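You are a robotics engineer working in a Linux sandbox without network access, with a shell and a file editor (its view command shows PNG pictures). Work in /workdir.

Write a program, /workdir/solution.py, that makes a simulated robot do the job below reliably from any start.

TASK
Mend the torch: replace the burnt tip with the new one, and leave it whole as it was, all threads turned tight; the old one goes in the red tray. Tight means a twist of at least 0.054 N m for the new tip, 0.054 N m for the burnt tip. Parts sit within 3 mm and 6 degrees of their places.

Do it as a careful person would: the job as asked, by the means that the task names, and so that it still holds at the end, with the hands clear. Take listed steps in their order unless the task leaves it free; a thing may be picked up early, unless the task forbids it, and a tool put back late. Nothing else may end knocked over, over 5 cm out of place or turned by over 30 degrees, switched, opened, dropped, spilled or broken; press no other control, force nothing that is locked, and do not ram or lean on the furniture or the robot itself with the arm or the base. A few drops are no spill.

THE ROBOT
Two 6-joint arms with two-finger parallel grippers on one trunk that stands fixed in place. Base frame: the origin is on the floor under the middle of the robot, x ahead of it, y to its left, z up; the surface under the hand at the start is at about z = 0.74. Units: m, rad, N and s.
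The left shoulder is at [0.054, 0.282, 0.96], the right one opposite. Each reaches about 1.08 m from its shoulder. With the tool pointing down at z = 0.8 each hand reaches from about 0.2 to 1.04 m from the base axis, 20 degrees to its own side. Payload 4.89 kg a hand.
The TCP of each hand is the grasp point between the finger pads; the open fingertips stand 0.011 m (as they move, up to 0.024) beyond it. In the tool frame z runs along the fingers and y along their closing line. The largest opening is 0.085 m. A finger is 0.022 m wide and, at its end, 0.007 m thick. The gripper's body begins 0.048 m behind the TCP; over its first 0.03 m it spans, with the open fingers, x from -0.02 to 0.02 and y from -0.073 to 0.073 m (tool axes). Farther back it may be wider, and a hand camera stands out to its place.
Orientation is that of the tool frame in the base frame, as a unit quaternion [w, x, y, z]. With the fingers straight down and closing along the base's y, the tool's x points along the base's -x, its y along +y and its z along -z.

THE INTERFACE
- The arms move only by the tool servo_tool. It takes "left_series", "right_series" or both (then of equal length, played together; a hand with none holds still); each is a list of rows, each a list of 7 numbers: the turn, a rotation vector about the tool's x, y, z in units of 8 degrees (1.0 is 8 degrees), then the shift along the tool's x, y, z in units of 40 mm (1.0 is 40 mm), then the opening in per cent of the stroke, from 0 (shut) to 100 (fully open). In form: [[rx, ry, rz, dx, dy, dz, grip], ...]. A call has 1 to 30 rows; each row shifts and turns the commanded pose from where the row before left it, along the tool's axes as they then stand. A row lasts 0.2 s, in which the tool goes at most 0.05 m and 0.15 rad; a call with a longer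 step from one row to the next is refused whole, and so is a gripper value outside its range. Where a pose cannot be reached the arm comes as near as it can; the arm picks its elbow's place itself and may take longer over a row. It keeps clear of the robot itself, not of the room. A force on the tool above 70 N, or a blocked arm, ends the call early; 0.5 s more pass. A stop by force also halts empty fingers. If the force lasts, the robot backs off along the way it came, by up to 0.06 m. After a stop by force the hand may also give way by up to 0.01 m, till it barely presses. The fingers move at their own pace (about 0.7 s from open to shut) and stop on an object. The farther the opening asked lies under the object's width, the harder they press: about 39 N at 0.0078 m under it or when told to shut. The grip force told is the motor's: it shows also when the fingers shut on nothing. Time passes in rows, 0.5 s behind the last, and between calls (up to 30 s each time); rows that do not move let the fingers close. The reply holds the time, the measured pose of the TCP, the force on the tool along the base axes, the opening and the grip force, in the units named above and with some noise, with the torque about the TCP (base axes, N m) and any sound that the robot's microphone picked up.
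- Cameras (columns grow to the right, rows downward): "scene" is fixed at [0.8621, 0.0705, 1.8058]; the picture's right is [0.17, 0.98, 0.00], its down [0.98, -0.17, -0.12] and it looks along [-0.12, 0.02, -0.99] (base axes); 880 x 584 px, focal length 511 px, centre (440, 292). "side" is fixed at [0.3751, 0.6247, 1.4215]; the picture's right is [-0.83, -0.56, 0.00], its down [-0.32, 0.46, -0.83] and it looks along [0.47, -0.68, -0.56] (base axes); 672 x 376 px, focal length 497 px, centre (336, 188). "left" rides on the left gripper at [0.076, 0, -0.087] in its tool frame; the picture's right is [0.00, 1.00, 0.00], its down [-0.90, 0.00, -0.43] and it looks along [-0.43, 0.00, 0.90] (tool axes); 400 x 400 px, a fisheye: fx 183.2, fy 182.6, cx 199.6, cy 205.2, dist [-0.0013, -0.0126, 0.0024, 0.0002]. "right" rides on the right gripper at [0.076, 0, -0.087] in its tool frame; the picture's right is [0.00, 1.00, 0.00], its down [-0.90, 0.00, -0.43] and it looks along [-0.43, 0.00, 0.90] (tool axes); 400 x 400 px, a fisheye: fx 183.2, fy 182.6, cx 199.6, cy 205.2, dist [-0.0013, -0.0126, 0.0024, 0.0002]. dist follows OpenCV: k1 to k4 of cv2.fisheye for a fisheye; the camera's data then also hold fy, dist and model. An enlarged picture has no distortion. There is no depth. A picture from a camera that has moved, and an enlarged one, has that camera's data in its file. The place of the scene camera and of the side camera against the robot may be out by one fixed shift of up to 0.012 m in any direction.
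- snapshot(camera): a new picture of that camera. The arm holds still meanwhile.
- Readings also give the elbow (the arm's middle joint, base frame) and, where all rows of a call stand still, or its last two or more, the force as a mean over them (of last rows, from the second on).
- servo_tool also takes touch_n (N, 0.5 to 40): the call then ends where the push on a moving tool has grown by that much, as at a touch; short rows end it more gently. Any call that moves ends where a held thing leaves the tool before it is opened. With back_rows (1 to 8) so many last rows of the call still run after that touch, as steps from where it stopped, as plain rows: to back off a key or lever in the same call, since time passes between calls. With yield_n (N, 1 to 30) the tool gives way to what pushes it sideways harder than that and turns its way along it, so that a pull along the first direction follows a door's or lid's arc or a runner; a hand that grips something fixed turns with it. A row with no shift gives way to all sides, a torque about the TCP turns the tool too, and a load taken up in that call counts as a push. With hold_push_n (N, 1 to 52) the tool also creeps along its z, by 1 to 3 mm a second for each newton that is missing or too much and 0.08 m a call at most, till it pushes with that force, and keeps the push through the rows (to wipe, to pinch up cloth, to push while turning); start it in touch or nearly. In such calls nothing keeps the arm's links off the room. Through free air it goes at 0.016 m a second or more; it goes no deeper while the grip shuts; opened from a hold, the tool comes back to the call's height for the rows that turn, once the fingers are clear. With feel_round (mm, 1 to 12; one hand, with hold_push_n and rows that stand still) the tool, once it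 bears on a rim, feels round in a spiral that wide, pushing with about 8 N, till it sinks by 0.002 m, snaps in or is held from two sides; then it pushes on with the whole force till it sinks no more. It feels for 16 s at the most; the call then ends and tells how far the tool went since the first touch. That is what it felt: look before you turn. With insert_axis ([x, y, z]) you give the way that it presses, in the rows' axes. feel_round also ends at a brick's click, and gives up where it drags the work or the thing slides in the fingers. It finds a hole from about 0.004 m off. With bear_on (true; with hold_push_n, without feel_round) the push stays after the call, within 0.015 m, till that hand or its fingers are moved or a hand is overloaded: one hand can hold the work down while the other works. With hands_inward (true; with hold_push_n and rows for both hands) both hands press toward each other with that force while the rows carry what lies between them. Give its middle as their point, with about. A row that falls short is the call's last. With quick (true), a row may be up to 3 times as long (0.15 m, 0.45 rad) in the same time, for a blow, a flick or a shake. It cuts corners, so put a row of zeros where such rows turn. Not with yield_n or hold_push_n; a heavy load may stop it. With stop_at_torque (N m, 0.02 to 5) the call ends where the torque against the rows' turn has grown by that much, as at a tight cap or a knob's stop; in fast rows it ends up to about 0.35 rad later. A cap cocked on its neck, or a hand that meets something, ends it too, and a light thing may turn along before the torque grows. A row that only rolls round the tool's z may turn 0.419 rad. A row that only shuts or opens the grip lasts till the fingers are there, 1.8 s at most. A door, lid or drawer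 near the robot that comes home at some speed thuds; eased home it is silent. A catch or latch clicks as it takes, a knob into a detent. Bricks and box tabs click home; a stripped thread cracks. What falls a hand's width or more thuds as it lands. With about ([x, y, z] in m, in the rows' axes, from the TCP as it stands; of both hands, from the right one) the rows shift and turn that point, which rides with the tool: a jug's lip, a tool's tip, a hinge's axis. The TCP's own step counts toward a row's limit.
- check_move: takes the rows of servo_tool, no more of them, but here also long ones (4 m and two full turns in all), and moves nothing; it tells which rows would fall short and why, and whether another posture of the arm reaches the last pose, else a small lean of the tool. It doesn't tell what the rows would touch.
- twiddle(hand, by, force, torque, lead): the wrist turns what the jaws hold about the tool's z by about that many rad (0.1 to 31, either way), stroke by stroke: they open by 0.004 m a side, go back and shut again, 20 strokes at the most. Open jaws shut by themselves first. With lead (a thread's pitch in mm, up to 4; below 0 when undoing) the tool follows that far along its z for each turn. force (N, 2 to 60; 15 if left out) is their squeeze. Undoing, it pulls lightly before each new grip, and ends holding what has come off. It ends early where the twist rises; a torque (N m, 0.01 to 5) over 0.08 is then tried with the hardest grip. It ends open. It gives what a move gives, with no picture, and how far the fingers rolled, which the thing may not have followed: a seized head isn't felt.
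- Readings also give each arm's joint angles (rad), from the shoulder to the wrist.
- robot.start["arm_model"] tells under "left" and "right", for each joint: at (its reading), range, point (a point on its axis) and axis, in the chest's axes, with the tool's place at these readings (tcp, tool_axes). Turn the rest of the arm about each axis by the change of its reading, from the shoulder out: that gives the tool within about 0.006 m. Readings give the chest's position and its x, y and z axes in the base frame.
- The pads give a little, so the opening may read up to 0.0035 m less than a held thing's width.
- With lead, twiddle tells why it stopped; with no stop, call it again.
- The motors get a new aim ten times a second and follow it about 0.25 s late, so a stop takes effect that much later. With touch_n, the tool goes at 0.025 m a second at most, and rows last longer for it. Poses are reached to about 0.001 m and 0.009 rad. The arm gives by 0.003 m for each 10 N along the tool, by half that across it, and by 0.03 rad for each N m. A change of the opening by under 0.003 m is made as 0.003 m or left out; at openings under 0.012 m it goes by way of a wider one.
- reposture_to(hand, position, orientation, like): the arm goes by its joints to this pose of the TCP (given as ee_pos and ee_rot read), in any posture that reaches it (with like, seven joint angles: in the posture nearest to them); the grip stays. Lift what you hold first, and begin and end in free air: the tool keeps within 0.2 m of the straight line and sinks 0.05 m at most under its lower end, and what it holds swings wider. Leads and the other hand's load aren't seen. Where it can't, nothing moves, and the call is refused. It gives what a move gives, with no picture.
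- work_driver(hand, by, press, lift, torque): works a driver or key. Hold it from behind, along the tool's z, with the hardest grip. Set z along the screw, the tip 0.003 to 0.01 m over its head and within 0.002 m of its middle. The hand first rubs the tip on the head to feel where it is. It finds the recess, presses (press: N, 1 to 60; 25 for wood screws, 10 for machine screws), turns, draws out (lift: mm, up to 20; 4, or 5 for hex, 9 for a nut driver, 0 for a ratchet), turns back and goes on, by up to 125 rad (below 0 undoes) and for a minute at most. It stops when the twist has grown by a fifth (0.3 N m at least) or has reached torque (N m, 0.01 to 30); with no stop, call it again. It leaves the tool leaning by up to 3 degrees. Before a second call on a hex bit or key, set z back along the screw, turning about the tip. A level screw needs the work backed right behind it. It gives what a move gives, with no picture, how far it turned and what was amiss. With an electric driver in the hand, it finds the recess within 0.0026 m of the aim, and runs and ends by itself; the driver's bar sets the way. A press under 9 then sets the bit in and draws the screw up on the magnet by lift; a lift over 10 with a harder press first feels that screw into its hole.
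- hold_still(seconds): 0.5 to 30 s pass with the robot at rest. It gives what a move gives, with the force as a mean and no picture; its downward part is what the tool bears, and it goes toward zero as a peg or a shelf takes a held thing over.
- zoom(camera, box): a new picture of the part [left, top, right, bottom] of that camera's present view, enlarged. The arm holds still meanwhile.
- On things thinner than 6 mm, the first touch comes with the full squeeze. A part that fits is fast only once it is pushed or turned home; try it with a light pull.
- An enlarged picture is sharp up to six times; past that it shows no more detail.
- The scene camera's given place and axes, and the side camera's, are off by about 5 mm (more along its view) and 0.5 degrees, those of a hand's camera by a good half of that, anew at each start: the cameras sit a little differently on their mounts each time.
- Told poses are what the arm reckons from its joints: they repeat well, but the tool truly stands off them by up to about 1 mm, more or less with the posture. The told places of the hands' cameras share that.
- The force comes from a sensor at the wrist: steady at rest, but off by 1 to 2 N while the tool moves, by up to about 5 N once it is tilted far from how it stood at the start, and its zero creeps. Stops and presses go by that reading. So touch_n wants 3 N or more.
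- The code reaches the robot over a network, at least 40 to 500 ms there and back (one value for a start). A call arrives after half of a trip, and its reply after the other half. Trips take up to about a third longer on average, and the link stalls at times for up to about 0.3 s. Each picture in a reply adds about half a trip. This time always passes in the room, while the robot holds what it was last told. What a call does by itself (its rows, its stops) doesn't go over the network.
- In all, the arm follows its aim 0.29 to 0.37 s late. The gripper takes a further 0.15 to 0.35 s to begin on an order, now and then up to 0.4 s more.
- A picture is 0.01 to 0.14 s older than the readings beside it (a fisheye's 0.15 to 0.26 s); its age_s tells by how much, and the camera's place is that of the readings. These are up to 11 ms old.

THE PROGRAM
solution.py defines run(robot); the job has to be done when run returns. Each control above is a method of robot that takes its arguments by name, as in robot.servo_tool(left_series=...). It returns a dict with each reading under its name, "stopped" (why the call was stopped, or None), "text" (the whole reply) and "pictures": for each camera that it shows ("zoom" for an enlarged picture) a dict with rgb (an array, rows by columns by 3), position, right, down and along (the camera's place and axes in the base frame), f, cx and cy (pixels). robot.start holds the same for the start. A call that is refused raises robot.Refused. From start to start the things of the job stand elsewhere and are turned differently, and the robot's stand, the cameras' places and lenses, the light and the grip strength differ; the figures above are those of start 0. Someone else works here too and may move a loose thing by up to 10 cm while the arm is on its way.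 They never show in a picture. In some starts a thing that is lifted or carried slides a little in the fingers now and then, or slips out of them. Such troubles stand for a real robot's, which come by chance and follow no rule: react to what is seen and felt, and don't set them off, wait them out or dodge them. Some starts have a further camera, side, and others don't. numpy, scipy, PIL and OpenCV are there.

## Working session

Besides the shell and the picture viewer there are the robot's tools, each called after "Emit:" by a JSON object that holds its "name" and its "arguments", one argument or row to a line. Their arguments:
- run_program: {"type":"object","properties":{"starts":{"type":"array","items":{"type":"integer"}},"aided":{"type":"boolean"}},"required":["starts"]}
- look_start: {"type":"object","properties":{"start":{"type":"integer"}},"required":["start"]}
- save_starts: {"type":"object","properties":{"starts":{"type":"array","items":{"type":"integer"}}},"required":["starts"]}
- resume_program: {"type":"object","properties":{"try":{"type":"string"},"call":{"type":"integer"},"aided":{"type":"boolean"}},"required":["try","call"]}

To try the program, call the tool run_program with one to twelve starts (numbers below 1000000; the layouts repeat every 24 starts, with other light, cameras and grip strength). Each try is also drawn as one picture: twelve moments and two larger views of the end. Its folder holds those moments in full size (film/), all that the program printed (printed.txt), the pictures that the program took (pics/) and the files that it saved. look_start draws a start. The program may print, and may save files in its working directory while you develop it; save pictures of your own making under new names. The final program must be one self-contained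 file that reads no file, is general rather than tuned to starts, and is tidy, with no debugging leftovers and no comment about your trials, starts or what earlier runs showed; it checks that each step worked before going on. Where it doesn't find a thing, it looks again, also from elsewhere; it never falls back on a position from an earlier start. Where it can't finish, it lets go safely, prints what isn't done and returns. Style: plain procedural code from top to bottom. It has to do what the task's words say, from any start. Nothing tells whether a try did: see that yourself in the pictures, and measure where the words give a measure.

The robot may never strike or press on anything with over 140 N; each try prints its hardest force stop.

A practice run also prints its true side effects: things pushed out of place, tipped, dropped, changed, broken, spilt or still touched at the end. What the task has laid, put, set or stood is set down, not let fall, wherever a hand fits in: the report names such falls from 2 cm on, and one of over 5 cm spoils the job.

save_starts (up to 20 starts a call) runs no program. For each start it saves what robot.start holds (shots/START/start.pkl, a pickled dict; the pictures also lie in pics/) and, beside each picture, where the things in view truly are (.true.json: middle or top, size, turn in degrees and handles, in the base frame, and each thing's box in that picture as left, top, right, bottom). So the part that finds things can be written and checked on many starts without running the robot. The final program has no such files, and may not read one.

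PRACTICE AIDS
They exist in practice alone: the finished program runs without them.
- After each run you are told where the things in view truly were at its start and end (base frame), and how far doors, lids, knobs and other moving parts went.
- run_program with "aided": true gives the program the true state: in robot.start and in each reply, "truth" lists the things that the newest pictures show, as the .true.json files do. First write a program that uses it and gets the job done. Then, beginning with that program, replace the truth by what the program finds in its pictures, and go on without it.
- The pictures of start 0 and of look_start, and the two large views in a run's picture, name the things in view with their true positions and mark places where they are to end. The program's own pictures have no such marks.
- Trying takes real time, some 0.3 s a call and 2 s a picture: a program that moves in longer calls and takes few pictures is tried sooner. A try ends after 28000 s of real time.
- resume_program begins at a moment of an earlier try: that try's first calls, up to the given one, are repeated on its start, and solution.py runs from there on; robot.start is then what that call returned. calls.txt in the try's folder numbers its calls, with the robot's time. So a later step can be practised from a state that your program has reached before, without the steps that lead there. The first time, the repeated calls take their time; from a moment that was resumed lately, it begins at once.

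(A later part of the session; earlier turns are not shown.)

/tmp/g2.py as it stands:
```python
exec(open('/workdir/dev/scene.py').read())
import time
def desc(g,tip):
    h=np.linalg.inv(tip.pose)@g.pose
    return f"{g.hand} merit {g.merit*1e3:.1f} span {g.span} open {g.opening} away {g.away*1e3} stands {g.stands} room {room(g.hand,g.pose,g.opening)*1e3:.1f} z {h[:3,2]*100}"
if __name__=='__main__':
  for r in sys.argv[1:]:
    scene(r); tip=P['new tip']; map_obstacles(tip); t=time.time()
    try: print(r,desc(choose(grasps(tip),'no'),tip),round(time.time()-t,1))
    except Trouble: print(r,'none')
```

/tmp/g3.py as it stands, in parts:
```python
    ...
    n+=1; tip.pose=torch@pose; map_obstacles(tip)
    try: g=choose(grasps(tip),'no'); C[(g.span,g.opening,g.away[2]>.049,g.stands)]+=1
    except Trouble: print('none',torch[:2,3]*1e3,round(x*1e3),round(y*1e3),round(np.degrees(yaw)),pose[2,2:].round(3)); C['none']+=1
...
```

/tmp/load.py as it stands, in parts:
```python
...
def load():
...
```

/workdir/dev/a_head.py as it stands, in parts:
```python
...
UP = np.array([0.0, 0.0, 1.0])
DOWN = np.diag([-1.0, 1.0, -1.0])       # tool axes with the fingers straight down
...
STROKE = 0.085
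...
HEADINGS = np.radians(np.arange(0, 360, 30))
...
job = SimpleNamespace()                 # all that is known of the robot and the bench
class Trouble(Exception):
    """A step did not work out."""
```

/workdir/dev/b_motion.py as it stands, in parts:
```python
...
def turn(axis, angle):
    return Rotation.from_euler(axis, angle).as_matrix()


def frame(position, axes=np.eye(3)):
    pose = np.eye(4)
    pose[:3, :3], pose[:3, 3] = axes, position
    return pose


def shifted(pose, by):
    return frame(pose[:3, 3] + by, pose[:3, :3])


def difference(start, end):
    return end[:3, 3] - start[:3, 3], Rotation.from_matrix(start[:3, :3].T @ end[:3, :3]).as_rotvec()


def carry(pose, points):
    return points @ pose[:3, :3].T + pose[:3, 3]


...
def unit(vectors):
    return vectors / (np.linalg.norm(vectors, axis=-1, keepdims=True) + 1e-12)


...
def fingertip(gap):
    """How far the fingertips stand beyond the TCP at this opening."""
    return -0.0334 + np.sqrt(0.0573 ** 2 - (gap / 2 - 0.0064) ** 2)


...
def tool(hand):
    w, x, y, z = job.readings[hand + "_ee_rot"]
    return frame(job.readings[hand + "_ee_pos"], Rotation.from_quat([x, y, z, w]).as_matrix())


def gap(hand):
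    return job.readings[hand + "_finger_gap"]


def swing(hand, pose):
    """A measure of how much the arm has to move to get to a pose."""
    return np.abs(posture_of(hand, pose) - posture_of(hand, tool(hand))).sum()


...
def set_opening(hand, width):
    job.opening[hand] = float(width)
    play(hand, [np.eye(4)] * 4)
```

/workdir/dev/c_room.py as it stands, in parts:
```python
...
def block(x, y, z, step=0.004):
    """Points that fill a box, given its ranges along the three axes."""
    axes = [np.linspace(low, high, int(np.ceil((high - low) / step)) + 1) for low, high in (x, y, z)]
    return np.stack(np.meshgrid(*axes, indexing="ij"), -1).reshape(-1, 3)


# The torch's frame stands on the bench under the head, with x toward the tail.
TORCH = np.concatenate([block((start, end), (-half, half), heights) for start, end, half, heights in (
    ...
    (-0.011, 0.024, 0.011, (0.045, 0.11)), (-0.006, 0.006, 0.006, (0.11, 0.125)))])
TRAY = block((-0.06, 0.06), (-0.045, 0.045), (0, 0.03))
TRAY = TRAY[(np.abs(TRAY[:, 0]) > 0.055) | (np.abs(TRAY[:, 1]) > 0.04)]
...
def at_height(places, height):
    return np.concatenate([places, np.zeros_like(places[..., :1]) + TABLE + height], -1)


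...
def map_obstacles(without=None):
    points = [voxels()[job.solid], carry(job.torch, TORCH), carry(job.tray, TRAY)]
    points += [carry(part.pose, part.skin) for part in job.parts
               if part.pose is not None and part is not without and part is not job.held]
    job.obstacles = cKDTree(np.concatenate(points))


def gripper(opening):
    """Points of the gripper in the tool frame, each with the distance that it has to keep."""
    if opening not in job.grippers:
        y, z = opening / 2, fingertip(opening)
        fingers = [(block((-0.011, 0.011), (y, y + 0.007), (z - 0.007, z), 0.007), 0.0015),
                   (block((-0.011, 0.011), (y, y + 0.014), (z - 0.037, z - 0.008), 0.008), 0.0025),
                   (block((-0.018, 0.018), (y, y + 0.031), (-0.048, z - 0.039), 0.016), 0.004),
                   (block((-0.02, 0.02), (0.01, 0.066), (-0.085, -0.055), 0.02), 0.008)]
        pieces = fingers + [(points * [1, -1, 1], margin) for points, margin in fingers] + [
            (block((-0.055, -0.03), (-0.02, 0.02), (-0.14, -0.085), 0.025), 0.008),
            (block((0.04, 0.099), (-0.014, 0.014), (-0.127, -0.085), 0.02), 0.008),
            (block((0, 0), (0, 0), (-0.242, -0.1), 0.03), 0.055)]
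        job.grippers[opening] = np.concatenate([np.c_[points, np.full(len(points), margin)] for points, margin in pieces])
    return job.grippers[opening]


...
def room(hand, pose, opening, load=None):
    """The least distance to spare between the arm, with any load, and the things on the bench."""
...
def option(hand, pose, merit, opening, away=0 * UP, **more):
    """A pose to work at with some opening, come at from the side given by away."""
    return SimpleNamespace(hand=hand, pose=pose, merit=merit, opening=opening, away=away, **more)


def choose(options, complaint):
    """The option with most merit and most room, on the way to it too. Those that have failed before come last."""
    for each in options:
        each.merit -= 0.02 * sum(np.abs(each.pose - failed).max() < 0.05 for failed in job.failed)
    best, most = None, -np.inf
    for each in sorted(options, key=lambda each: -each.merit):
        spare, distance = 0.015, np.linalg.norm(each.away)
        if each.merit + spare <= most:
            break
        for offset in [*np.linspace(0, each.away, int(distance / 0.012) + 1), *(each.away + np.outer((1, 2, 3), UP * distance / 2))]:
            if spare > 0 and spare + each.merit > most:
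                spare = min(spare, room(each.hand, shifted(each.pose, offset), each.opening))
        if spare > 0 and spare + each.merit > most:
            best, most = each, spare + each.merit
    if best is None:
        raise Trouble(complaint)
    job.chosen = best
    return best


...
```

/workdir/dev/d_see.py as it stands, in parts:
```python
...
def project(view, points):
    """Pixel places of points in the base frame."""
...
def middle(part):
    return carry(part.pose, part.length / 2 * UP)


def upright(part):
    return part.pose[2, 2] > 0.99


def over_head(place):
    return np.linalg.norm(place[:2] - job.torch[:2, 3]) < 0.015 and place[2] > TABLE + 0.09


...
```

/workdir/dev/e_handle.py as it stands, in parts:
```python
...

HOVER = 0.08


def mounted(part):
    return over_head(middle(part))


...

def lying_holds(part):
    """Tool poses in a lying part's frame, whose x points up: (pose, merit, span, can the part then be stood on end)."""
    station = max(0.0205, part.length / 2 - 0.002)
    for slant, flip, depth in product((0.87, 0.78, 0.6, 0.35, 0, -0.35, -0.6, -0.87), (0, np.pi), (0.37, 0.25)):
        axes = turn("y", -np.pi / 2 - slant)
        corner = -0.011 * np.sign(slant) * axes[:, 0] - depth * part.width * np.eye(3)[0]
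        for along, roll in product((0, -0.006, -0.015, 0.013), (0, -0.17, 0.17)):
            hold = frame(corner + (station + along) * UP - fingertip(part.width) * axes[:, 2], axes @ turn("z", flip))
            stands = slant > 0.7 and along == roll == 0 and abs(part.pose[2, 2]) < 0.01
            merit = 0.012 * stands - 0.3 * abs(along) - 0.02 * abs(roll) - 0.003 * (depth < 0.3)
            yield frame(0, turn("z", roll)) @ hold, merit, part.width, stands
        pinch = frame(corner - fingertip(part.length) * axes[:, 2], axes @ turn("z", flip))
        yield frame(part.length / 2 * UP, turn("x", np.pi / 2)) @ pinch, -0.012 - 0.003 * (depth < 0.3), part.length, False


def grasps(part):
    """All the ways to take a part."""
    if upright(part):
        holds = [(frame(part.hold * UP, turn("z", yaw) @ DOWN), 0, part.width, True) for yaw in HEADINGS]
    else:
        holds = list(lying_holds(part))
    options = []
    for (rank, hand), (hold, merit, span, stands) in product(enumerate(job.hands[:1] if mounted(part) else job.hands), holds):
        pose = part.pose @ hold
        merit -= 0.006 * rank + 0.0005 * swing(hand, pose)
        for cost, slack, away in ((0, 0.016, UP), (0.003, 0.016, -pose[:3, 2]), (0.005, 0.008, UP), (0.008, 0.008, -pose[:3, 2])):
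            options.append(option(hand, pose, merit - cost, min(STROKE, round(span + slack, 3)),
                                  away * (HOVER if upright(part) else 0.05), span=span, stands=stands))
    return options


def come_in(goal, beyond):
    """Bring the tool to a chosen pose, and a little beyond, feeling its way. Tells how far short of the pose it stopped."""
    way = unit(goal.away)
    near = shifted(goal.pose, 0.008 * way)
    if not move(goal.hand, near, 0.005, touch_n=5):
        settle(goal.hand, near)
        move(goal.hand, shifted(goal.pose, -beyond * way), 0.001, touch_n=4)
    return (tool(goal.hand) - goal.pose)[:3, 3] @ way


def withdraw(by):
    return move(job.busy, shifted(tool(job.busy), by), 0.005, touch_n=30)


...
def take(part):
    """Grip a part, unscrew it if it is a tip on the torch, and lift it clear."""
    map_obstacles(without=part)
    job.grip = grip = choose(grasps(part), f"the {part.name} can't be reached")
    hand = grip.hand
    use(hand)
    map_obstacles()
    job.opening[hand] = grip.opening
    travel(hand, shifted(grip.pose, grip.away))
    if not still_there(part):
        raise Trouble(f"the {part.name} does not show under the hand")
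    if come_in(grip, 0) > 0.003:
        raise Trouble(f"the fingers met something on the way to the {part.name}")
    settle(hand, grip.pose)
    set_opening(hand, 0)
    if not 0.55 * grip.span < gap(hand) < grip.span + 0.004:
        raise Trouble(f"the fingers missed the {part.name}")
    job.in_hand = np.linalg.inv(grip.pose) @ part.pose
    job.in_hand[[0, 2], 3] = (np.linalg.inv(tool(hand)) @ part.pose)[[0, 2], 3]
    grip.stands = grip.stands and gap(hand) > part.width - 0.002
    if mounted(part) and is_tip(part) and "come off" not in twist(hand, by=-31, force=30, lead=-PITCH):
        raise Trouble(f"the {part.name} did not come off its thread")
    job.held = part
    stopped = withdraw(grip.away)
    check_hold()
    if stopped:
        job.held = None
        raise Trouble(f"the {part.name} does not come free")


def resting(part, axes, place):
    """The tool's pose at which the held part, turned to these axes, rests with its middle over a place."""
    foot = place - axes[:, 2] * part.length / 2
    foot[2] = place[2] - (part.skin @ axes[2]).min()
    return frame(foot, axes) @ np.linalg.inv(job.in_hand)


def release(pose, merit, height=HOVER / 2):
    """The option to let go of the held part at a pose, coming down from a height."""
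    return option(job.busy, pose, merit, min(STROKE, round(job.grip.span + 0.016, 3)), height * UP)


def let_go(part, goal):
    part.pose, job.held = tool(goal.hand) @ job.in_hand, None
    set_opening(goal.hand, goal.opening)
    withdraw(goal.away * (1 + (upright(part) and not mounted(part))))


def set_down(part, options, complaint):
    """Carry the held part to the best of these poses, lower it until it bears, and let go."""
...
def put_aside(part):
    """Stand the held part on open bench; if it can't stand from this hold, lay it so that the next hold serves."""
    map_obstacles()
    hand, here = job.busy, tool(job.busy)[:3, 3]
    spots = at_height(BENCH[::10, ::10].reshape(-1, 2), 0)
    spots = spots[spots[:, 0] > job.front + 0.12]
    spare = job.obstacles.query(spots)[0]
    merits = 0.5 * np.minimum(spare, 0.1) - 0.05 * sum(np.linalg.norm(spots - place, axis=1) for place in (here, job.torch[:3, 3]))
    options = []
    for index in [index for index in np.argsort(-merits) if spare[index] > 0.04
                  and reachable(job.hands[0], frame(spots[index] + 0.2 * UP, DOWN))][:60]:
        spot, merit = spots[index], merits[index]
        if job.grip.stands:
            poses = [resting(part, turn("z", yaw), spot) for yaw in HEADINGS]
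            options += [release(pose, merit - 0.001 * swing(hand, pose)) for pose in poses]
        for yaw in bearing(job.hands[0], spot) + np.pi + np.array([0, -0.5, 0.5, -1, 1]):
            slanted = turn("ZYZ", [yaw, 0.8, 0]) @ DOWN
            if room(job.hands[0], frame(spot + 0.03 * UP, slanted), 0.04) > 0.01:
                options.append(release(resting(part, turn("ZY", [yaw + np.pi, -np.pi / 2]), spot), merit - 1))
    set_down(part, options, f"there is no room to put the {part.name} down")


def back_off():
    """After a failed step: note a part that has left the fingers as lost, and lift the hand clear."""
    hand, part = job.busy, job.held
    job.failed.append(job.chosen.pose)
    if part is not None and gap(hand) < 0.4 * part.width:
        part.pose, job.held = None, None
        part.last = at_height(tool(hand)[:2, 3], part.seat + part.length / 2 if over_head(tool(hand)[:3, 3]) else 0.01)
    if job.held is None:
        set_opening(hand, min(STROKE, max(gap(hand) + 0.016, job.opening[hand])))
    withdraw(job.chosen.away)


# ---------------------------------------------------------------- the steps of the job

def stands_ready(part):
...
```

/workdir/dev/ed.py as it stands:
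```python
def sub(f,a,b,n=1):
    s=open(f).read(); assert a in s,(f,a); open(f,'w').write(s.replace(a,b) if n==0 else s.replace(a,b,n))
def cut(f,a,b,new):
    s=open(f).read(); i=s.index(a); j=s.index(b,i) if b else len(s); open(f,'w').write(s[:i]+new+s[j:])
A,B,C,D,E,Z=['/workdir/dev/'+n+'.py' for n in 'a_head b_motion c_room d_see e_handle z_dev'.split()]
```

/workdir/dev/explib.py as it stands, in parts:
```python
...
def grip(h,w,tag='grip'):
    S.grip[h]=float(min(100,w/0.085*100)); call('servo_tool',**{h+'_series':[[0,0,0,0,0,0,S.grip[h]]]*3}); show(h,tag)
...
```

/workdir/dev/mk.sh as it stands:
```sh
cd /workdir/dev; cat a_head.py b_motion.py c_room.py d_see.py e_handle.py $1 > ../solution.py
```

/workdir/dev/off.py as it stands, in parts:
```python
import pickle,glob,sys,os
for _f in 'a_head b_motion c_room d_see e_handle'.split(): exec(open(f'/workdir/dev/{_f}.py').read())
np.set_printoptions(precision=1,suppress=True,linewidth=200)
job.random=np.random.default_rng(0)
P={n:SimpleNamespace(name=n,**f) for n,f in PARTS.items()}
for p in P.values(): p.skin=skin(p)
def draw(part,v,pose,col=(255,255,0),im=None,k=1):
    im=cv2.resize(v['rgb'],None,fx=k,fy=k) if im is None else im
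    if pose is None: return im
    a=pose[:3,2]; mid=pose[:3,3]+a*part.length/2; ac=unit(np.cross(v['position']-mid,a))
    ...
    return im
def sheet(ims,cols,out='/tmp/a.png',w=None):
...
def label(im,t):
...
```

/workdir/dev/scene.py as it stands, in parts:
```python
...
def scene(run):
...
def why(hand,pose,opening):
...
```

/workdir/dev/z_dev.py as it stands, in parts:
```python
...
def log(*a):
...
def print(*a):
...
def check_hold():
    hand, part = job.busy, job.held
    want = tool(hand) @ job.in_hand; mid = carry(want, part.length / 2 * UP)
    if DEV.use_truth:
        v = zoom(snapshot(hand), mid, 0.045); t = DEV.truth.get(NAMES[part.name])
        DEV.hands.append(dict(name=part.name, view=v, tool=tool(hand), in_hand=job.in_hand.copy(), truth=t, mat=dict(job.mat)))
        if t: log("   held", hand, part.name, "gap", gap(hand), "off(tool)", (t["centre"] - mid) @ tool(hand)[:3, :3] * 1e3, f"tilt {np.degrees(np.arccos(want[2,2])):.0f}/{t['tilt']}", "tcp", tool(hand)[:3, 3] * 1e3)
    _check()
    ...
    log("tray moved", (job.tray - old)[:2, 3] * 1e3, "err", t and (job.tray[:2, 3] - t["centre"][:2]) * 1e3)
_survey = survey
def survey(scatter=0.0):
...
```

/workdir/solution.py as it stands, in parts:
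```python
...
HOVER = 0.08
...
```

```bash
cd /workdir; cat > /tmp/g4.py <<'E'
exec(open('/workdir/dev/scene.py').read())
scene(sys.argv[1]); tip=P['new tip']; map_obstacles(tip)
best={}
for g in grasps(tip):
    if g.hand!='right' : continue
    h=np.linalg.inv(tip.pose)@g.pose; key=(g.span,round(np.degrees(np.arcsin(-h[2,2] if g.span<.02 else h[1,2]))))
    d=np.linalg.norm(g.away); O=[*np.linspace(0, g.away, 5), *(g.away + np.outer((1, 2, 3), UP * d / 2))]
    R=[room(g.hand,shifted(g.pose,o),g.opening) for o in O]; k=np.argmin(R)
    if key not in best or R[k]>best[key][0]: best[key]=(R[k],k,g.opening,g.away[2],why(g.hand,shifted(g.pose,O[k]),g.opening))
for k in sorted(best): print(k,best[k][1:])
E
python /tmp/g4.py 017_start2
```

```text
(0.012, -50) (np.int64(0), 0.028, np.float64(0.05), ('unreach', array([ 0.4,  0.8,  0. ,  0.8, -0.3,  0.2])))
(0.012, -34) (np.int64(4), 0.028, np.float64(0.05), (np.float64(-6.0), array([ 20.,  66., -55.]), array([-13.5,   0. , 131. ])))
(0.012, -20) (np.int64(0), 0.028, np.float64(0.05), (np.float64(-5.6), array([ 20.,  66., -55.]), array([ 20.1,   3.7, 102.4])))
(0.012, 0) (np.int64(0), 0.028, np.float64(0.05), (np.float64(-6.0), array([  0., -66., -55.]), array([16.2,  3.7, 98.5])))
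(0.012, 20) (np.int64(0), 0.028, np.float64(0.05), (np.float64(-2.5), array([ 18. ,  14. , -26.4]), array([73.9,  1.9, 55. ])))
(0.012, 34) (np.int64(0), 0.02, np.float64(0.05), (np.float64(-3.0), array([   0.,    0., -100.]), array([ 92., -20.,  66.])))
(0.012, 45) (np.int64(0), 0.028, np.float64(0.05), (np.float64(-13.6), array([   0.,    0., -100.]), array([111., -28.,  66.])))
(0.012, 50) (np.int64(0), 0.028, np.float64(0.05), (np.float64(-17.7), array([   0.,    0., -100.]), array([111., -28.,  66.])))
(0.044, -50) (np.int64(0), 0.06, np.float64(0.03224132736200006), (np.float64(-44.5), array([   0.,    0., -100.]), array([  0. , -13.5,  95. ])))
(0.044, -34) (np.int64(0), 0.06, np.float64(0.05), (np.float64(-49.8), array([   0.,    0., -100.]), array([ 11.7,  -6.8, 115. ])))
(0.044, -20) (np.int64(0), 0.06, np.float64(0.05), (np.float64(-36.2), array([   0. ,    0. , -128.4]), array([ 13.3,   0. , 151. ])))
(0.044, 0) (np.int64(0), 0.06, np.float64(0.05), (np.float64(-6.4), array([ 59.7,  14. , -85. ]), array([  6. ,   6. , 117.5])))
(0.044, 20) (np.int64(0), 0.052, np.float64(0.04696863564236895), (np.float64(-3.0), array([ 18. ,  41.5, -33.3]), array([107.2,  24. ,  58.2])))
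(0.044, 34) (np.int64(1), 0.052, np.float64(0.041266780745483914), (np.float64(-2.9), array([ -6. , -41.5, -18.6]), array([107.2,  24. ,  58.2])))
(0.044, 45) (np.int64(0), 0.052, np.float64(0.05), (np.float64(-2.8), array([ -6. ,  41.5, -18.6]), array([99.6, 16. , 50.5])))
(0.044, 50) (np.int64(0), 0.052, np.float64(0.05), (np.float64(-3.1), array([ -6. ,  41.5, -33.3]), array([111. ,  28. ,  58.2])))
```

```bash
cd /workdir; cat > /tmp/g5.py <<'E'
exec(open('/workdir/dev/off.py').read())
ims=[]
for s in (2,4,14,16):
    import json
    S=pickle.load(open(f'shots/{s}/start.pkl','rb')); print(s,list(S['pictures']))
W=pickle.load(open('runs/009_start26/views.pkl','rb')); print([(v['tag'],v['hand'],v['rgb'].shape) for v in W])
ims=[v['rgb'] for v in W if v['tag'] in('torch','ring')]
W=pickle.load(open('runs/009_start4/views.pkl','rb')); ims+=[v['rgb'] for v in W if v['tag'] in('torch',)]
sheet(ims[:12],4,w=400)
E
python /tmp/g5.py
```

```text
2 ['scene', 'right', 'left', 'side']
4 ['scene', 'right', 'left', 'side']
14 ['scene', 'right', 'left', 'side']
16 ['scene', 'right', 'left', 'side']
[('survey', 'left', (400, 400, 3)), ('survey', 'left', (400, 400, 3)), ('survey', 'left', (400, 400, 3)), ('survey', 'left', (400, 400, 3)), ('fingers', 'left', (400, 400, 3)), ('fingers', 'left', (400, 400, 3)), ('survey', 'right', (400, 400, 3)), ('survey', 'right', (400, 400, 3)), ('survey', 'right', (400, 400, 3)), ('survey', 'right', (400, 400, 3)), ('fingers', 'right', (400, 400, 3)), ('fingers', 'right', (400, 400, 3)), ('ring', 'right', (400, 400, 3)), ('ring', 'right', (400, 400, 3))]
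```

View /workdir/runs/017_start2/film.png

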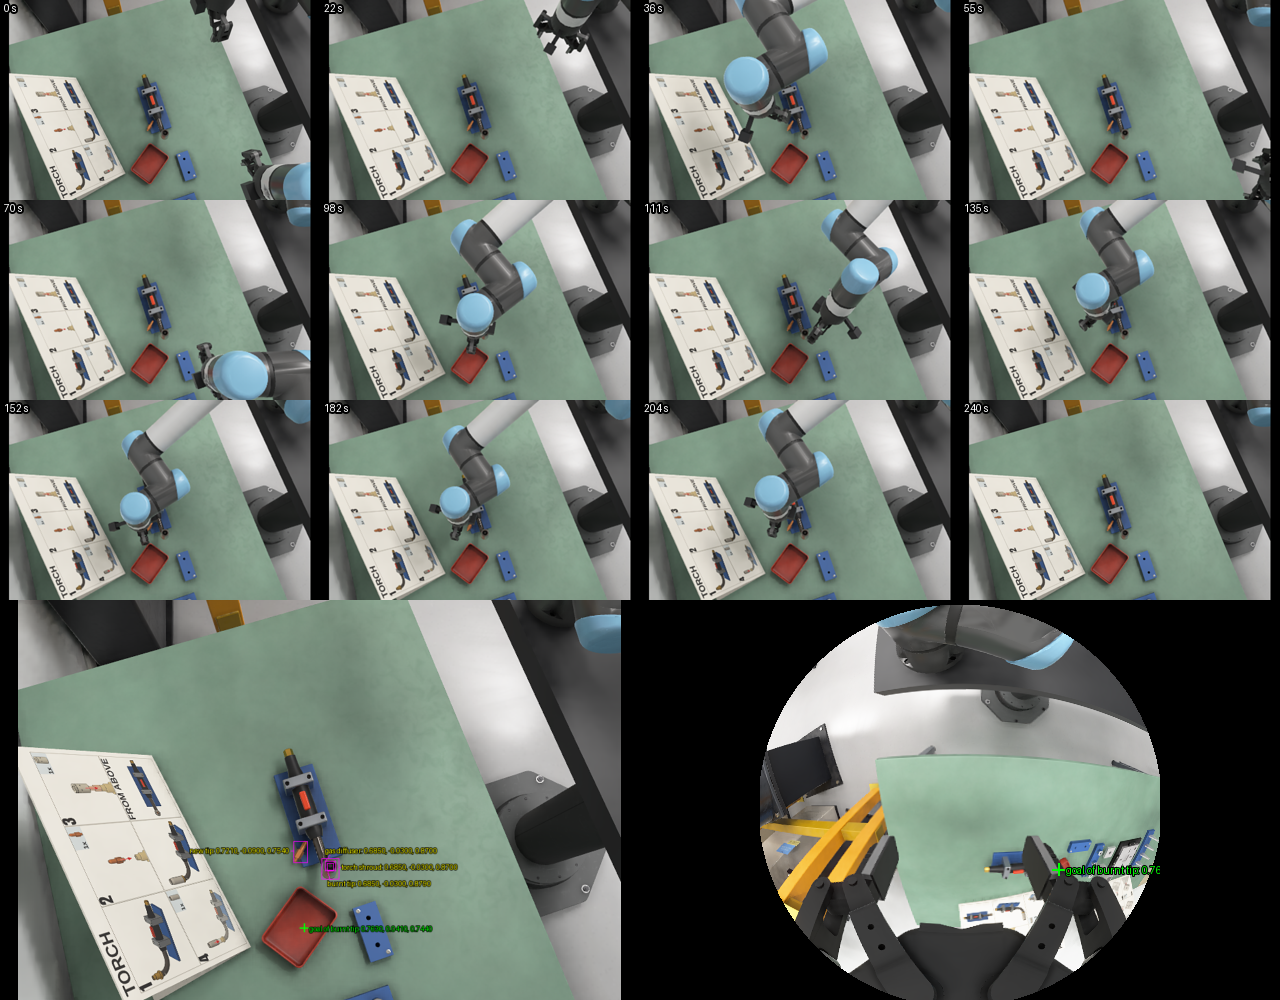

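```bash
cd /workdir; cat > /tmp/g6.py <<'E'
exec(open('/workdir/dev/off.py').read())
D=pickle.load(open('runs/017_start10/dev.pkl','rb')); T=D['fits'][0]['torch']
V=[v for r in('017_start10',) for v in D['surveys'][0]['views']]
V=sorted(V,key=lambda v:np.linalg.norm(v['position']-T[:3,3]))
V=[(v,T) for f in D['fits'] if f['place'][2]>.83 for v in f['views']][:6]
D=pickle.load(open('runs/017_start2/dev.pkl','rb')); V+=[(v,D['fits'][0]['torch']) for v in D['fits'][0]['views']]
S=pickle.load(open('shots/4/start.pkl','rb')); 
ims=[]
a=np.linspace(0,np.pi/2,12); R=float(sys.argv[1]); z0=float(sys.argv[2]); r=float(sys.argv[3])
C=np.r_[np.c_[R-R*np.cos(a),0*a,z0+R-R*np.sin(a)],[[.06,0,z0],[.07,0,z0]]]
for v,T in V:
    im=v['rgb'].copy()
    for c in carry(T,C):
        u=project(v,c); cv2.circle(im,(int(u[0]),int(u[1])),int(r/np.linalg.norm(c-v['position'])*v['f']),(255,255,0),1)
    for x in(.07,.08,.09):
        b=np.linspace(0,2*np.pi,30)
        for u in project(v,carry(T,np.c_[x+0*b,.016*np.cos(b),z0+.016*np.sin(b)])): cv2.circle(im,(int(u[0]),int(u[1])),1,(255,0,255),-1)
    ims.append(im)
sheet(ims,4)
E
python /tmp/g6.py .04 .038 .0075
```

```text
(no output)
```

View /tmp/a.png

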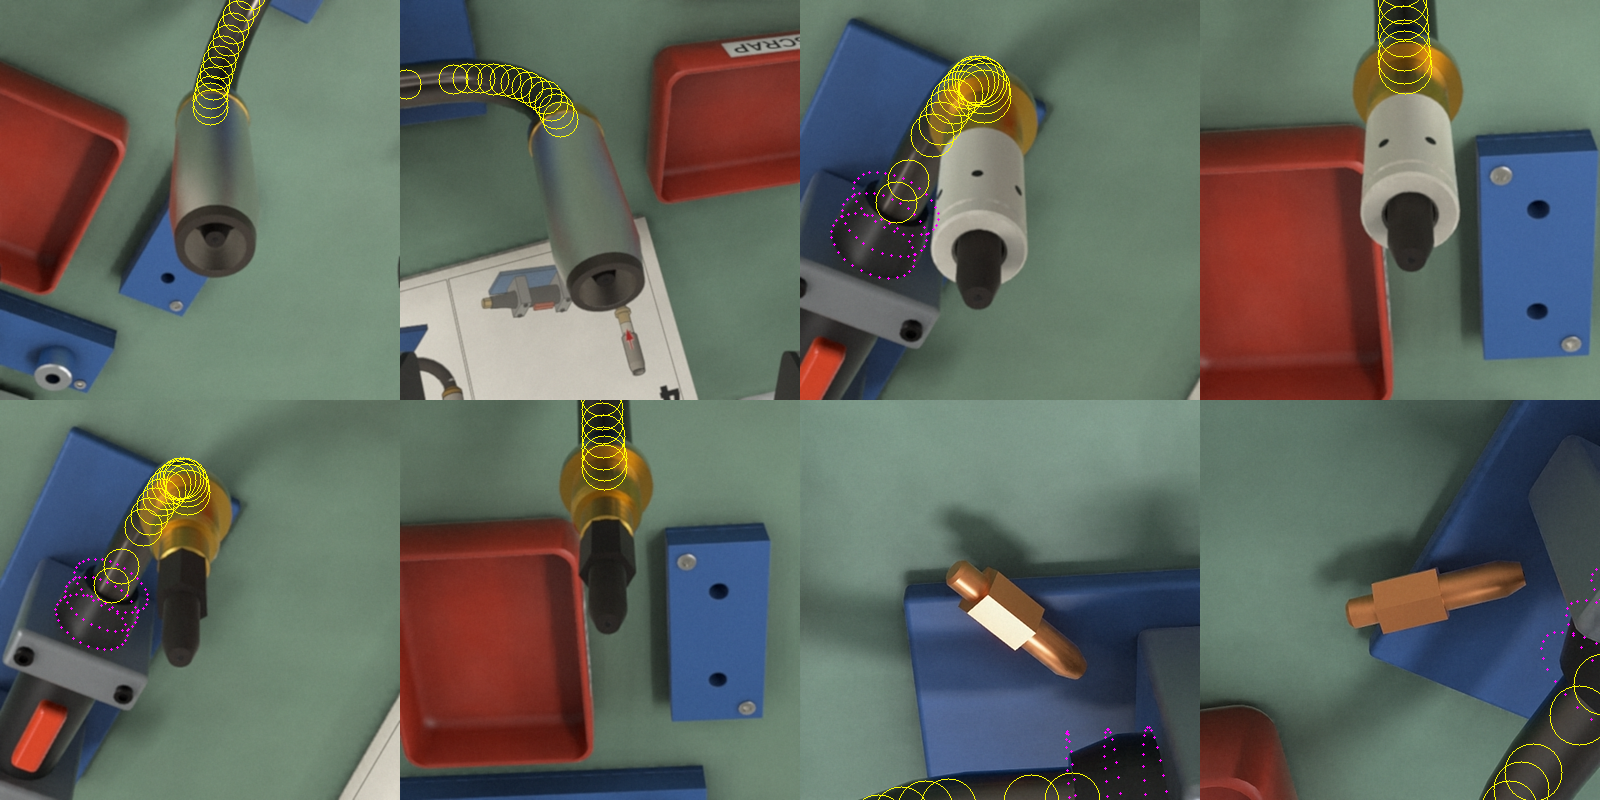

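```bash
cd /workdir; python - <<'E'
exec(open('/workdir/dev/ed.py').read())
cut(C,"# The torch's frame","TRAY = block",'''def tube(knots):
    """Points that fill a round body, given x, y, z and radius along its middle."""
    spine = np.concatenate([np.linspace(a, b, 40) for a, b in zip(knots, knots[1:])])
    points = block(*zip(spine.min(0)[:3] - 0.018, spine.max(0)[:3] + 0.018), 0.003)
    distance, nearest = cKDTree(spine[:, :3]).query(points)
    return points[distance <= spine[nearest, 3]]


# The torch's frame stands on the bench under the head, with x toward the tail. Plate, clamps, trigger; handle and neck.
TORCH = np.concatenate([
    block((0.032, 0.22), (-0.04, 0.04), (0, 0.008)), block((0.092, 0.111), (-0.028, 0.028), (0, 0.066)),
    block((0.171, 0.19), (-0.028, 0.028), (0, 0.066)), block((0.115, 0.167), (-0.012, 0.012), (0.055, 0.072)),
    tube([(0.25, 0, 0.039, 0.018), (0.088, 0, 0.039, 0.018), (0.062, 0, 0.04, 0.01), (0.04, 0, 0.041, 0.01),
          (0.015, 0, 0.053, 0.01), (0.002, 0, 0.075, 0.01), (0, 0, 0.092, 0.015), (0, 0, 0.12, 0.007)])])
''')
sub(C,"(block((0, 0), (0, 0), (-0.242, -0.1), 0.03), 0.055)]","(block((0, 0), (0, 0), (-0.17, -0.1), 0.02), 0.046), (block((0, 0), (0, 0), (-0.242, -0.19), 0.03), 0.055)]")
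sub(C,"(block((-0.02, 0.02), (0.01, 0.066), (-0.085, -0.055), 0.02), 0.008)]","(block((-0.016, 0.016), (0.01, 0.066), (-0.085, -0.055), 0.02), 0.008)]")
cut(E,'def lying_holds','def grasps','''def lying_holds(part):
    """Tool poses in a lying part's frame, whose x points up: (pose, merit, span, can the part then be stood on end).

    First come the holds from which it can; then, for tight places, random ones: along it, rolled, askew or end to end.
    """
    station = max(0.0205, part.length / 2 - 0.002)
    plain = [(slant, 0, 0, 0, 0.37, 0) for slant in (0.87, 0.78, 0, -0.5)]
    odd = job.random.uniform((-0.95, -0.016, -0.17, -0.5, 0.25, -2), (0.95, 0.014, 0.17, 0.5, 0.37, 1), (600, 6))
    for (slant, along, roll, skew, depth, endwise), flip in product([*plain, *odd], (0, np.pi)):
        axes = turn("y", -np.pi / 2 - slant)
        corner = -0.011 * np.sign(slant) * axes[:, 0] - [depth * part.width, 0, 0]
        if endwise > 0:
            span, pivot = part.length, frame(part.length / 2 * UP, turn("x", np.pi / 2))
            corner[2] += along / 4
        else:
            span, pivot = part.width, frame((station + along) * UP, turn("zx", [roll, skew]))
        stands = slant > 0.7 and along == 0 and abs(part.pose[2, 2]) < 0.01
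        merit = 0.012 * stands - 0.3 * abs(along) - 0.02 * (abs(roll) + abs(skew)) + 0.03 * depth - 0.008 * (endwise > 0)
        yield pivot @ frame(corner - fingertip(span) * axes[:, 2], axes @ turn("z", flip)), merit, span, skew * (endwise <= 0), stands


''')
cut(E,'def grasps','def come_in','''def grasps(part):
    """All the ways to take a part."""
    if upright(part):
        holds = [(frame(part.hold * UP, turn("z", yaw) @ DOWN), 0, part.width, 0, True) for yaw in HEADINGS]
    else:
        holds = list(lying_holds(part))
    options = []
    for (rank, hand), (hold, merit, span, skew, stands) in product(enumerate(job.hands[:1] if mounted(part) else job.hands), holds):
        pose, width = part.pose @ hold, span + 0.026 * abs(skew)
        merit -= 0.006 * rank + 0.0005 * swing(hand, pose)
        for cost, slack, away in ((0, 0.016, UP), (0.003, 0.016, -pose[:3, 2]), (0.005, 0.008, UP), (0.008, 0.008, -pose[:3, 2])):
            options.append(option(hand, pose, merit - cost, min(STROKE, round(width + slack, 3)),
                                  away * (HOVER if upright(part) else 0.05), span=span, skew=skew, stands=stands))
    return options


''')
E
sed -i 's/f"{g.hand} merit/f"{g.hand} skew {g.skew:.2f} merit/' /tmp/g2.py; sed -i 's/C\[(g.span,g.opening,g.away\[2\]>.049,g.stands)\]/C[(g.span,bool(g.stands))]/' /tmp/g3.py;  sed -i 's/^rng=/job.random=np.random.default_rng(5); rng=/' /tmp/g3.py
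python /tmp/g2.py 017_start2 017_start4 017_start5 017_start10; python /tmp/g3.py 0 50 & python /tmp/g3.py 1 50; wait
```

```text
017_start2 right skew -0.38 merit -2.6 span 0.012 open 0.038 away [ 0.  0. 50.] stands False room 1.6 z [-91.7  27.4  29.1] 15.0
017_start4 left skew 0.00 merit 17.8 span 0.012 open 0.028 away [32.7 12.9 35.5] stands True room 5.1 z [-71.1  -0.  -70.3] 0.5
017_start5 left skew 0.00 merit 10.0 span 0.012 open 0.028 away [ 0.  0. 50.] stands False room 0.2 z [-87.8  -0.   47.9] 4.1
017_start10 right skew 0.00 merit 10.3 span 0.012 open 0.028 away [ 0.  0. 50.] stands False room 30.0 z [-100.   -0.    0.] 0.5
none [835. -80.] 11 12 -178 [0.3 0. ]
none [835. 120.] 85 36 -4 [0. 0.]
none [835.  20.] 30 56 38 [0. 0.]
none [835. 120.] 113 37 -12 [0. 0.]
none [835. 120.] 50 36 -120 [0. 0.]
Counter({(0.012, False): 28, (0.044, False): 11, (0.012, True): 6, 'none': 5})
none [835. 120.] 182 48 -21 [0.3 0. ]
Counter({(0.012, False): 38, (0.044, False): 8, (0.012, True): 3, 'none': 1})
```

```bash
cd /workdir; python - <<'E'
exec(open('/workdir/dev/ed.py').read())
cut(E,'def lying_holds','def come_in','''def hold(pose, merit, span, stands, skew=0.0):
    """A tool pose in a part's frame. Fingers that come askew need more room, and turn the part true as they shut."""
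    pivot = frame(pose[:3, 3] + fingertip(span) * pose[:3, 2])
    askew = pivot @ frame(0, turn("x", skew)) @ np.linalg.inv(pivot) @ pose
    return askew, merit, span + 0.026 * abs(skew), dict(in_hand=np.linalg.inv(pose), span=span, stands=stands)


def lying_holds(part):
    """Holds on a lying part, whose x points up. From a slanted one it can be stood on end; the odd ones are for tight places."""
    station = max(0.0205, part.length / 2 - 0.002)
    plain = [(slant, 0, 0, 0, 0.37, 0) for slant in (0.87, 0.78, 0, -0.5)]
    odd = job.random.uniform((-0.95, -0.014, -0.17, -0.5, 0.25, -2), (0.95, 0.014, 0.17, 0.5, 0.37, 1), (600, 6))
    for (slant, along, roll, skew, depth, endwise), flip in product([*plain, *odd], (0, np.pi)):
        if endwise > 0:
            span, origin, skew = part.length, frame(part.length / 2 * UP, turn("x", np.pi / 2)), 0
        else:
            span, origin = part.width, frame((station + along) * UP, turn("z", roll))
        axes = turn("y", -np.pi / 2 - slant)
        lowest_edge = np.array([-depth * part.width, 0, 0.011 * np.sign(slant) * max(0, 1 - abs(slant) / 0.7)])
        pose = frame(lowest_edge - axes @ [0.011 * np.sign(slant), 0, fingertip(span)], axes @ turn("z", flip))
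        stands = slant > 0.7 and along == 0 and abs(part.pose[2, 2]) < 0.01
        merit = 0.015 * stands + 0.03 * depth - 0.3 * abs(along) - 0.02 * (abs(roll) + abs(skew)) - 0.01 * (endwise > 0)
        yield hold(origin @ pose, merit, span, stands, skew)


def grasps(part):
    """All the ways to take a part: by either hand, from above or along the fingers, opened wide or just enough."""
    from_above = (hold(frame(part.hold * UP, turn("z", yaw) @ DOWN), 0, part.width, True) for yaw in HEADINGS)
    hands, distance = job.hands[:1] if mounted(part) else job.hands, HOVER if upright(part) else LOW_HOVER
    for (pose, merit, width, facts), (rank, hand) in product(from_above if upright(part) else lying_holds(part), enumerate(hands)):
        pose = part.pose @ pose
        merit -= 0.006 * rank + 0.0005 * swing(hand, pose)
        for cost, slack, away in ((0, 0.016, UP), (0.003, 0.016, -pose[:3, 2]), (0.005, 0.008, UP), (0.008, 0.008, -pose[:3, 2])):
            yield option(hand, pose, merit - cost, width + slack, distance * away, **facts)


''')
sub(E,"HOVER = 0.08\n","HOVER, LOW_HOVER = 0.08, 0.05\n")
sub(E,"choose(grasps(part),","choose(list(grasps(part)),")
cut(E,"    job.in_hand = np.linalg.inv(grip.pose)","    grip.stands =","")
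sub(E,"def release(pose, merit, height=HOVER / 2)","def release(pose, merit, height=LOW_HOVER)")
sub(E,"min(STROKE, round(job.grip.span + 0.016, 3))","job.grip.span + 0.016")
sub(E,"withdraw(goal.away * (1 + (upright(part) and not mounted(part))))","withdraw(goal.away)")
cut(E,"        if job.grip.stands:","    set_down(part, options, f\"there is no room",'''        for yaw in HEADINGS:
            next_hold = frame(spots[index] + 0.03 * UP, turn("ZY", [yaw, 0.8]) @ DOWN)
            ways = [(turn("ZY", [yaw + np.pi, -np.pi / 2]), 1 + (room(job.hands[0], next_hold, 0.04) < 0.01))]
            for axes, cost in ways + [(turn("z", yaw), 0)] * int(job.grip.stands):
                pose = resting(part, axes, spots[index])
                options.append(release(pose, merits[index] - cost - 0.001 * swing(hand, pose)))
''')
sub(E,"        spot, merit = spots[index], merits[index]\n","")
cut(E,'def back_off','# ---------------------------------------------------------------- the steps','''def back_off():
    """After a failed step: note a part that has left the fingers as lost, and take the hand back the way it came."""
    hand, part, goal = job.busy, job.held, job.chosen
    job.failed.append(goal.pose)
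    if part is not None and gap(hand) < 0.4 * part.width:
        part.pose, job.held = None, None
        part.last = at_height(tool(hand)[:2, 3], part.seat + part.length / 2 if over_head(tool(hand)[:3, 3]) else 0.01)
    if job.held is None:
        set_opening(hand, goal.opening)
    way = np.linalg.norm(goal.away)
    withdraw(unit(goal.away) * max(0, way - np.linalg.norm(difference(tool(hand), goal.pose)[0])))


''')
for f in (C,E,Z): 
    s=open(f).read().replace("job.in_hand","job.grip.in_hand"); open(f,'w').write(s)
sub(C,"opening=opening, away=away","opening=min(STROKE, round(opening, 3)), away=away")
cut(C,"    best, most = None, -np.inf\n    for each","    if best is None:\n        raise Trouble(complaint)",'''    best, most = None, -np.inf
    for each in sorted(options, key=lambda each: -each.merit):
        worth, distance = each.merit + 0.023, np.linalg.norm(each.away)
        if worth <= most:
            break
        for offset in [*np.linspace(0, each.away, int(distance / 0.012) + 1), *(each.away + np.outer((1, 2, 3), UP * distance / 2))]:
            spare = room(each.hand, shifted(each.pose, offset), each.opening)
            worth = min(worth, each.merit + spare + 2 * min(spare, 0.004))
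            if spare <= 0 or worth <= most:
                break
        else:
            best, most = each, worth
''')
sub(Z,'''_survey = survey''','''_choose = choose
def choose(options, complaint):
    t0 = time.process_time(); g = _choose(options, complaint)
    if hasattr(g, "span"):
        log("   grip", g.hand, f"span {g.span} open {g.opening} stands {g.stands} room {room(g.hand, g.pose, g.opening) * 1e3:.1f} away", g.away * 1e3, "axis in hand", g.in_hand[:3, 2] * 100, f"cpu {time.process_time() - t0:.0f}")
    return g
_survey = survey''')
E
sed -i 's/skew {g.skew:.2f} //; s/choose(grasps(tip)/choose(list(grasps(tip))/' /tmp/g2.py /tmp/g3.py
python /tmp/g2.py 017_start2 017_start4 017_start5 017_start10; sh dev/mk.sh z_dev.py
```

```text
017_start2 right merit -2.2 span 0.012 open 0.038 away [ 0.  0. 50.] stands False room 3.7 z [-91.7  27.4  29.1] 17.9
017_start4 left merit 20.8 span 0.012 open 0.028 away [32.7 12.9 35.5] stands True room 5.1 z [-71.1  -0.  -70.3] 0.9
017_start5 left merit -0.8 span 0.012 open 0.034 away [ 0.  0. 50.] stands False room 4.6 z [-83.1 -21.3  51.3] 14.7
017_start10 right merit 10.3 span 0.012 open 0.028 away [ 0.  0. 50.] stands False room 30.0 z [-100.   -0.    0.] 0.8
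```

Emit:
{"name": "run_program", "arguments": {
  "starts": [2,4,5,6],
  "aided": true
}}

```text
start 2: the program ran to its end; ended at 951 s after 346 calls; force stops 0; side effects: none; picture: runs/018_start2/film.png
truly, at the start (base frame, m): gas diffuser middle [0.685, -0.03, 0.87], turned -90.0 degrees; new tip middle [0.721, -0.09, 0.754], turned -162.0 degrees; torch shroud middle [0.685, -0.03, 0.87], turned -90.0 degrees; burnt tip middle [0.685, -0.03, 0.879], turned -90.0 degrees; red tray top [0.763, 0.041, 0.744], turned -144.0 degrees; round bush middle [0.675, 0.21, 0.759], turned -90.0 degrees; round bush middle [0.735, 0.21, 0.759], turned -90.0 degrees; square end piece middle [0.695, 0.295, 0.75], turned -90.0 degrees; hexagon boss middle [0.795, 0.21, 0.764], turned -90.0 degrees; upright square tube middle [0.795, 0.295, 0.785], turned -90.0 degrees; red tray middle [0.763, 0.041, 0.755], turned -144.0 degrees
truly, at the end (base frame, m): gas diffuser middle [0.685, -0.031, 0.87], turned -90.0 degrees; new tip middle [0.685, -0.03, 0.879], turned 0.0 degrees; torch shroud middle [0.686, -0.03, 0.87], turned -120.0 degrees; burnt tip middle [0.772, 0.055, 0.75], turned 132.0 degrees; red tray top [0.763, 0.041, 0.744], turned -144.0 degrees
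The torch is mended.

start 4: the program ran to its end; ended at 956 s after 316 calls; force stops 0; side effects: none; picture: runs/018_start4/film.png
truly, at the start (base frame, m): new tip middle [0.583, 0.091, 0.746], turned 22.0 degrees; torch shroud middle [0.585, 0.07, 0.87], turned -90.0 degrees; burnt tip middle [0.585, 0.07, 0.879], turned -90.0 degrees; red tray top [0.47, 0.214, 0.744], turned 91.0 degrees; upright square tube middle [0.695, 0.395, 0.785], turned -90.0 degrees; hexagon boss middle [0.695, 0.31, 0.764], turned -90.0 degrees; square end piece middle [0.595, 0.395, 0.75], turned -90.0 degrees; round bush middle [0.635, 0.31, 0.759], turned -90.0 degrees; slotted foot plate middle [0.655, 0.565, 0.758], turned -90.0 degrees; round bush middle [0.575, 0.31, 0.759], turned -90.0 degrees; leaflet middle [0.934, 0.565, 0.873], turned -90.0 degrees
truly, at the end (base frame, m): gas diffuser middle [0.585, 0.07, 0.87], turned -108.0 degrees; new tip middle [0.585, 0.07, 0.879], turned -31.0 degrees; torch shroud middle [0.585, 0.07, 0.87], turned -90.0 degrees; burnt tip middle [0.457, 0.208, 0.75], turned 129.0 degrees; red tray top [0.47, 0.214, 0.744], turned 91.0 degrees; red tray middle [0.47, 0.214, 0.755], turned 91.0 degrees; round bush middle [0.575, 0.31, 0.759], turned -90.0 degrees
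solution.py:885: UserWarning: Gimbal lock detected. Setting third angle to zero since it is not possible to uniquely determine all angles.
  options.append(release(pose, merits[index] - cost - 0.001 * swing(hand, pose)))
The torch is mended.

start 5: the program ran to its end; ended at 204 s after 72 calls; force stops 0; side effects: torch tip new is still touched; picture: runs/018_start5/film.png
truly, at the start (base frame, m): gas diffuser middle [0.785, 0.02, 0.87], turned -90.0 degrees; new tip middle [0.736, -0.065, 0.75], turned 140.0 degrees; torch shroud middle [0.785, 0.02, 0.87], turned -90.0 degrees; burnt tip middle [0.785, 0.02, 0.879], turned -90.0 degrees; red tray top [0.813, 0.158, 0.744], turned 92.0 degrees; round bush middle [0.775, 0.26, 0.759], turned -90.0 degrees; square end piece middle [0.795, 0.345, 0.75], turned -90.0 degrees; upright square tube middle [0.895, 0.345, 0.785], turned -90.0 degrees; round bush middle [0.835, 0.26, 0.759], turned -90.0 degrees; hexagon boss middle [0.895, 0.26, 0.764], turned -90.0 degrees; slotted foot plate middle [0.855, 0.515, 0.758], turned -90.0 degrees; red tray middle [0.813, 0.158, 0.755], turned 92.0 degrees
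truly, at the end (base frame, m): gas diffuser middle [0.785, 0.02, 0.87], turned -90.0 degrees; new tip middle [0.737, -0.064, 0.799], turned 101.0 degrees; torch shroud middle [0.785, 0.02, 0.87], turned -90.0 degrees; burnt tip middle [0.785, 0.02, 0.879], turned -90.0 degrees; red tray top [0.813, 0.158, 0.744], turned 92.0 degrees; red tray middle [0.813, 0.158, 0.755], turned 92.0 degrees; round bush middle [0.775, 0.26, 0.759], turned -90.0 degrees; round bush middle [0.835, 0.26, 0.759], turned -90.0 degrees; leaflet middle [1.082, -0.116, 0.873], turned -102.0 degrees; hexagon boss middle [0.895, 0.26, 0.764], turned -90.0 degrees; square end piece middle [0.795, 0.345, 0.75], turned -90.0 degrees; upright square tube middle [0.895, 0.345, 0.785], turned -90.0 degrees
Trying again: there is no room to put the new tip down
Trying again: there is no room to put the new tip down
Trying again: there is no room to put the new tip down
Trying again: there is no room to put the new tip down
Trying again: there is no room to put the new tip down
Trying again: there is no room to put the new tip down
Trying again: there is no room to put the new tip down
Trying again: there is no room to put the new tip down
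Stopped: the new tip did not get to its place. Not done: stand the new tip on end; take the shroud off; take the diffuser off; unscrew the burnt tip and lay it in the red tray; screw the new tip in tight; put the diffuser back; put the shroud back
Trying again: there is no room to put the new tip down
Trying again: there is no room to put the new tip down
Trying again: there is no room to put the new tip down

start 6: the program ran to its end; ended at 414 s after 109 calls; force stops 0; side effects: none; picture: runs/018_start6/film.png
truly, at the start (base frame, m): new tip middle [0.875, -0.02, 0.754], turned -10.0 degrees; torch shroud middle [0.835, 0.07, 0.87], turned -90.0 degrees; burnt tip middle [0.835, 0.07, 0.879], turned -90.0 degrees; red tray top [0.895, 0.19, 0.744], turned -90.0 degrees; round bush middle [0.825, 0.31, 0.759], turned -90.0 degrees
truly, at the end (base frame, m): new tip middle [0.875, -0.02, 0.754], turned -10.0 degrees; torch shroud middle [0.835, 0.07, 0.87], turned -90.0 degrees; burnt tip middle [0.835, 0.07, 0.879], turned -90.0 degrees; red tray top [0.895, 0.19, 0.744], turned -90.0 degrees
Trying again: the new tip can't be reached
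Trying again: the new tip can't be reached
Trying again: the new tip can't be reached
Trying again: the new tip can't be reached
Trying again: the new tip can't be reached
Trying again: the new tip can't be reached
Trying again: the new tip can't be reached
Trying again: the new tip can't be reached
Stopped: the new tip did not get to its place. Not done: stand the new tip on end; take the shroud off; take the diffuser off; unscrew the burnt tip and lay it in the red tray; screw the new tip in tight; put the diffuser back; put the shroud back
```

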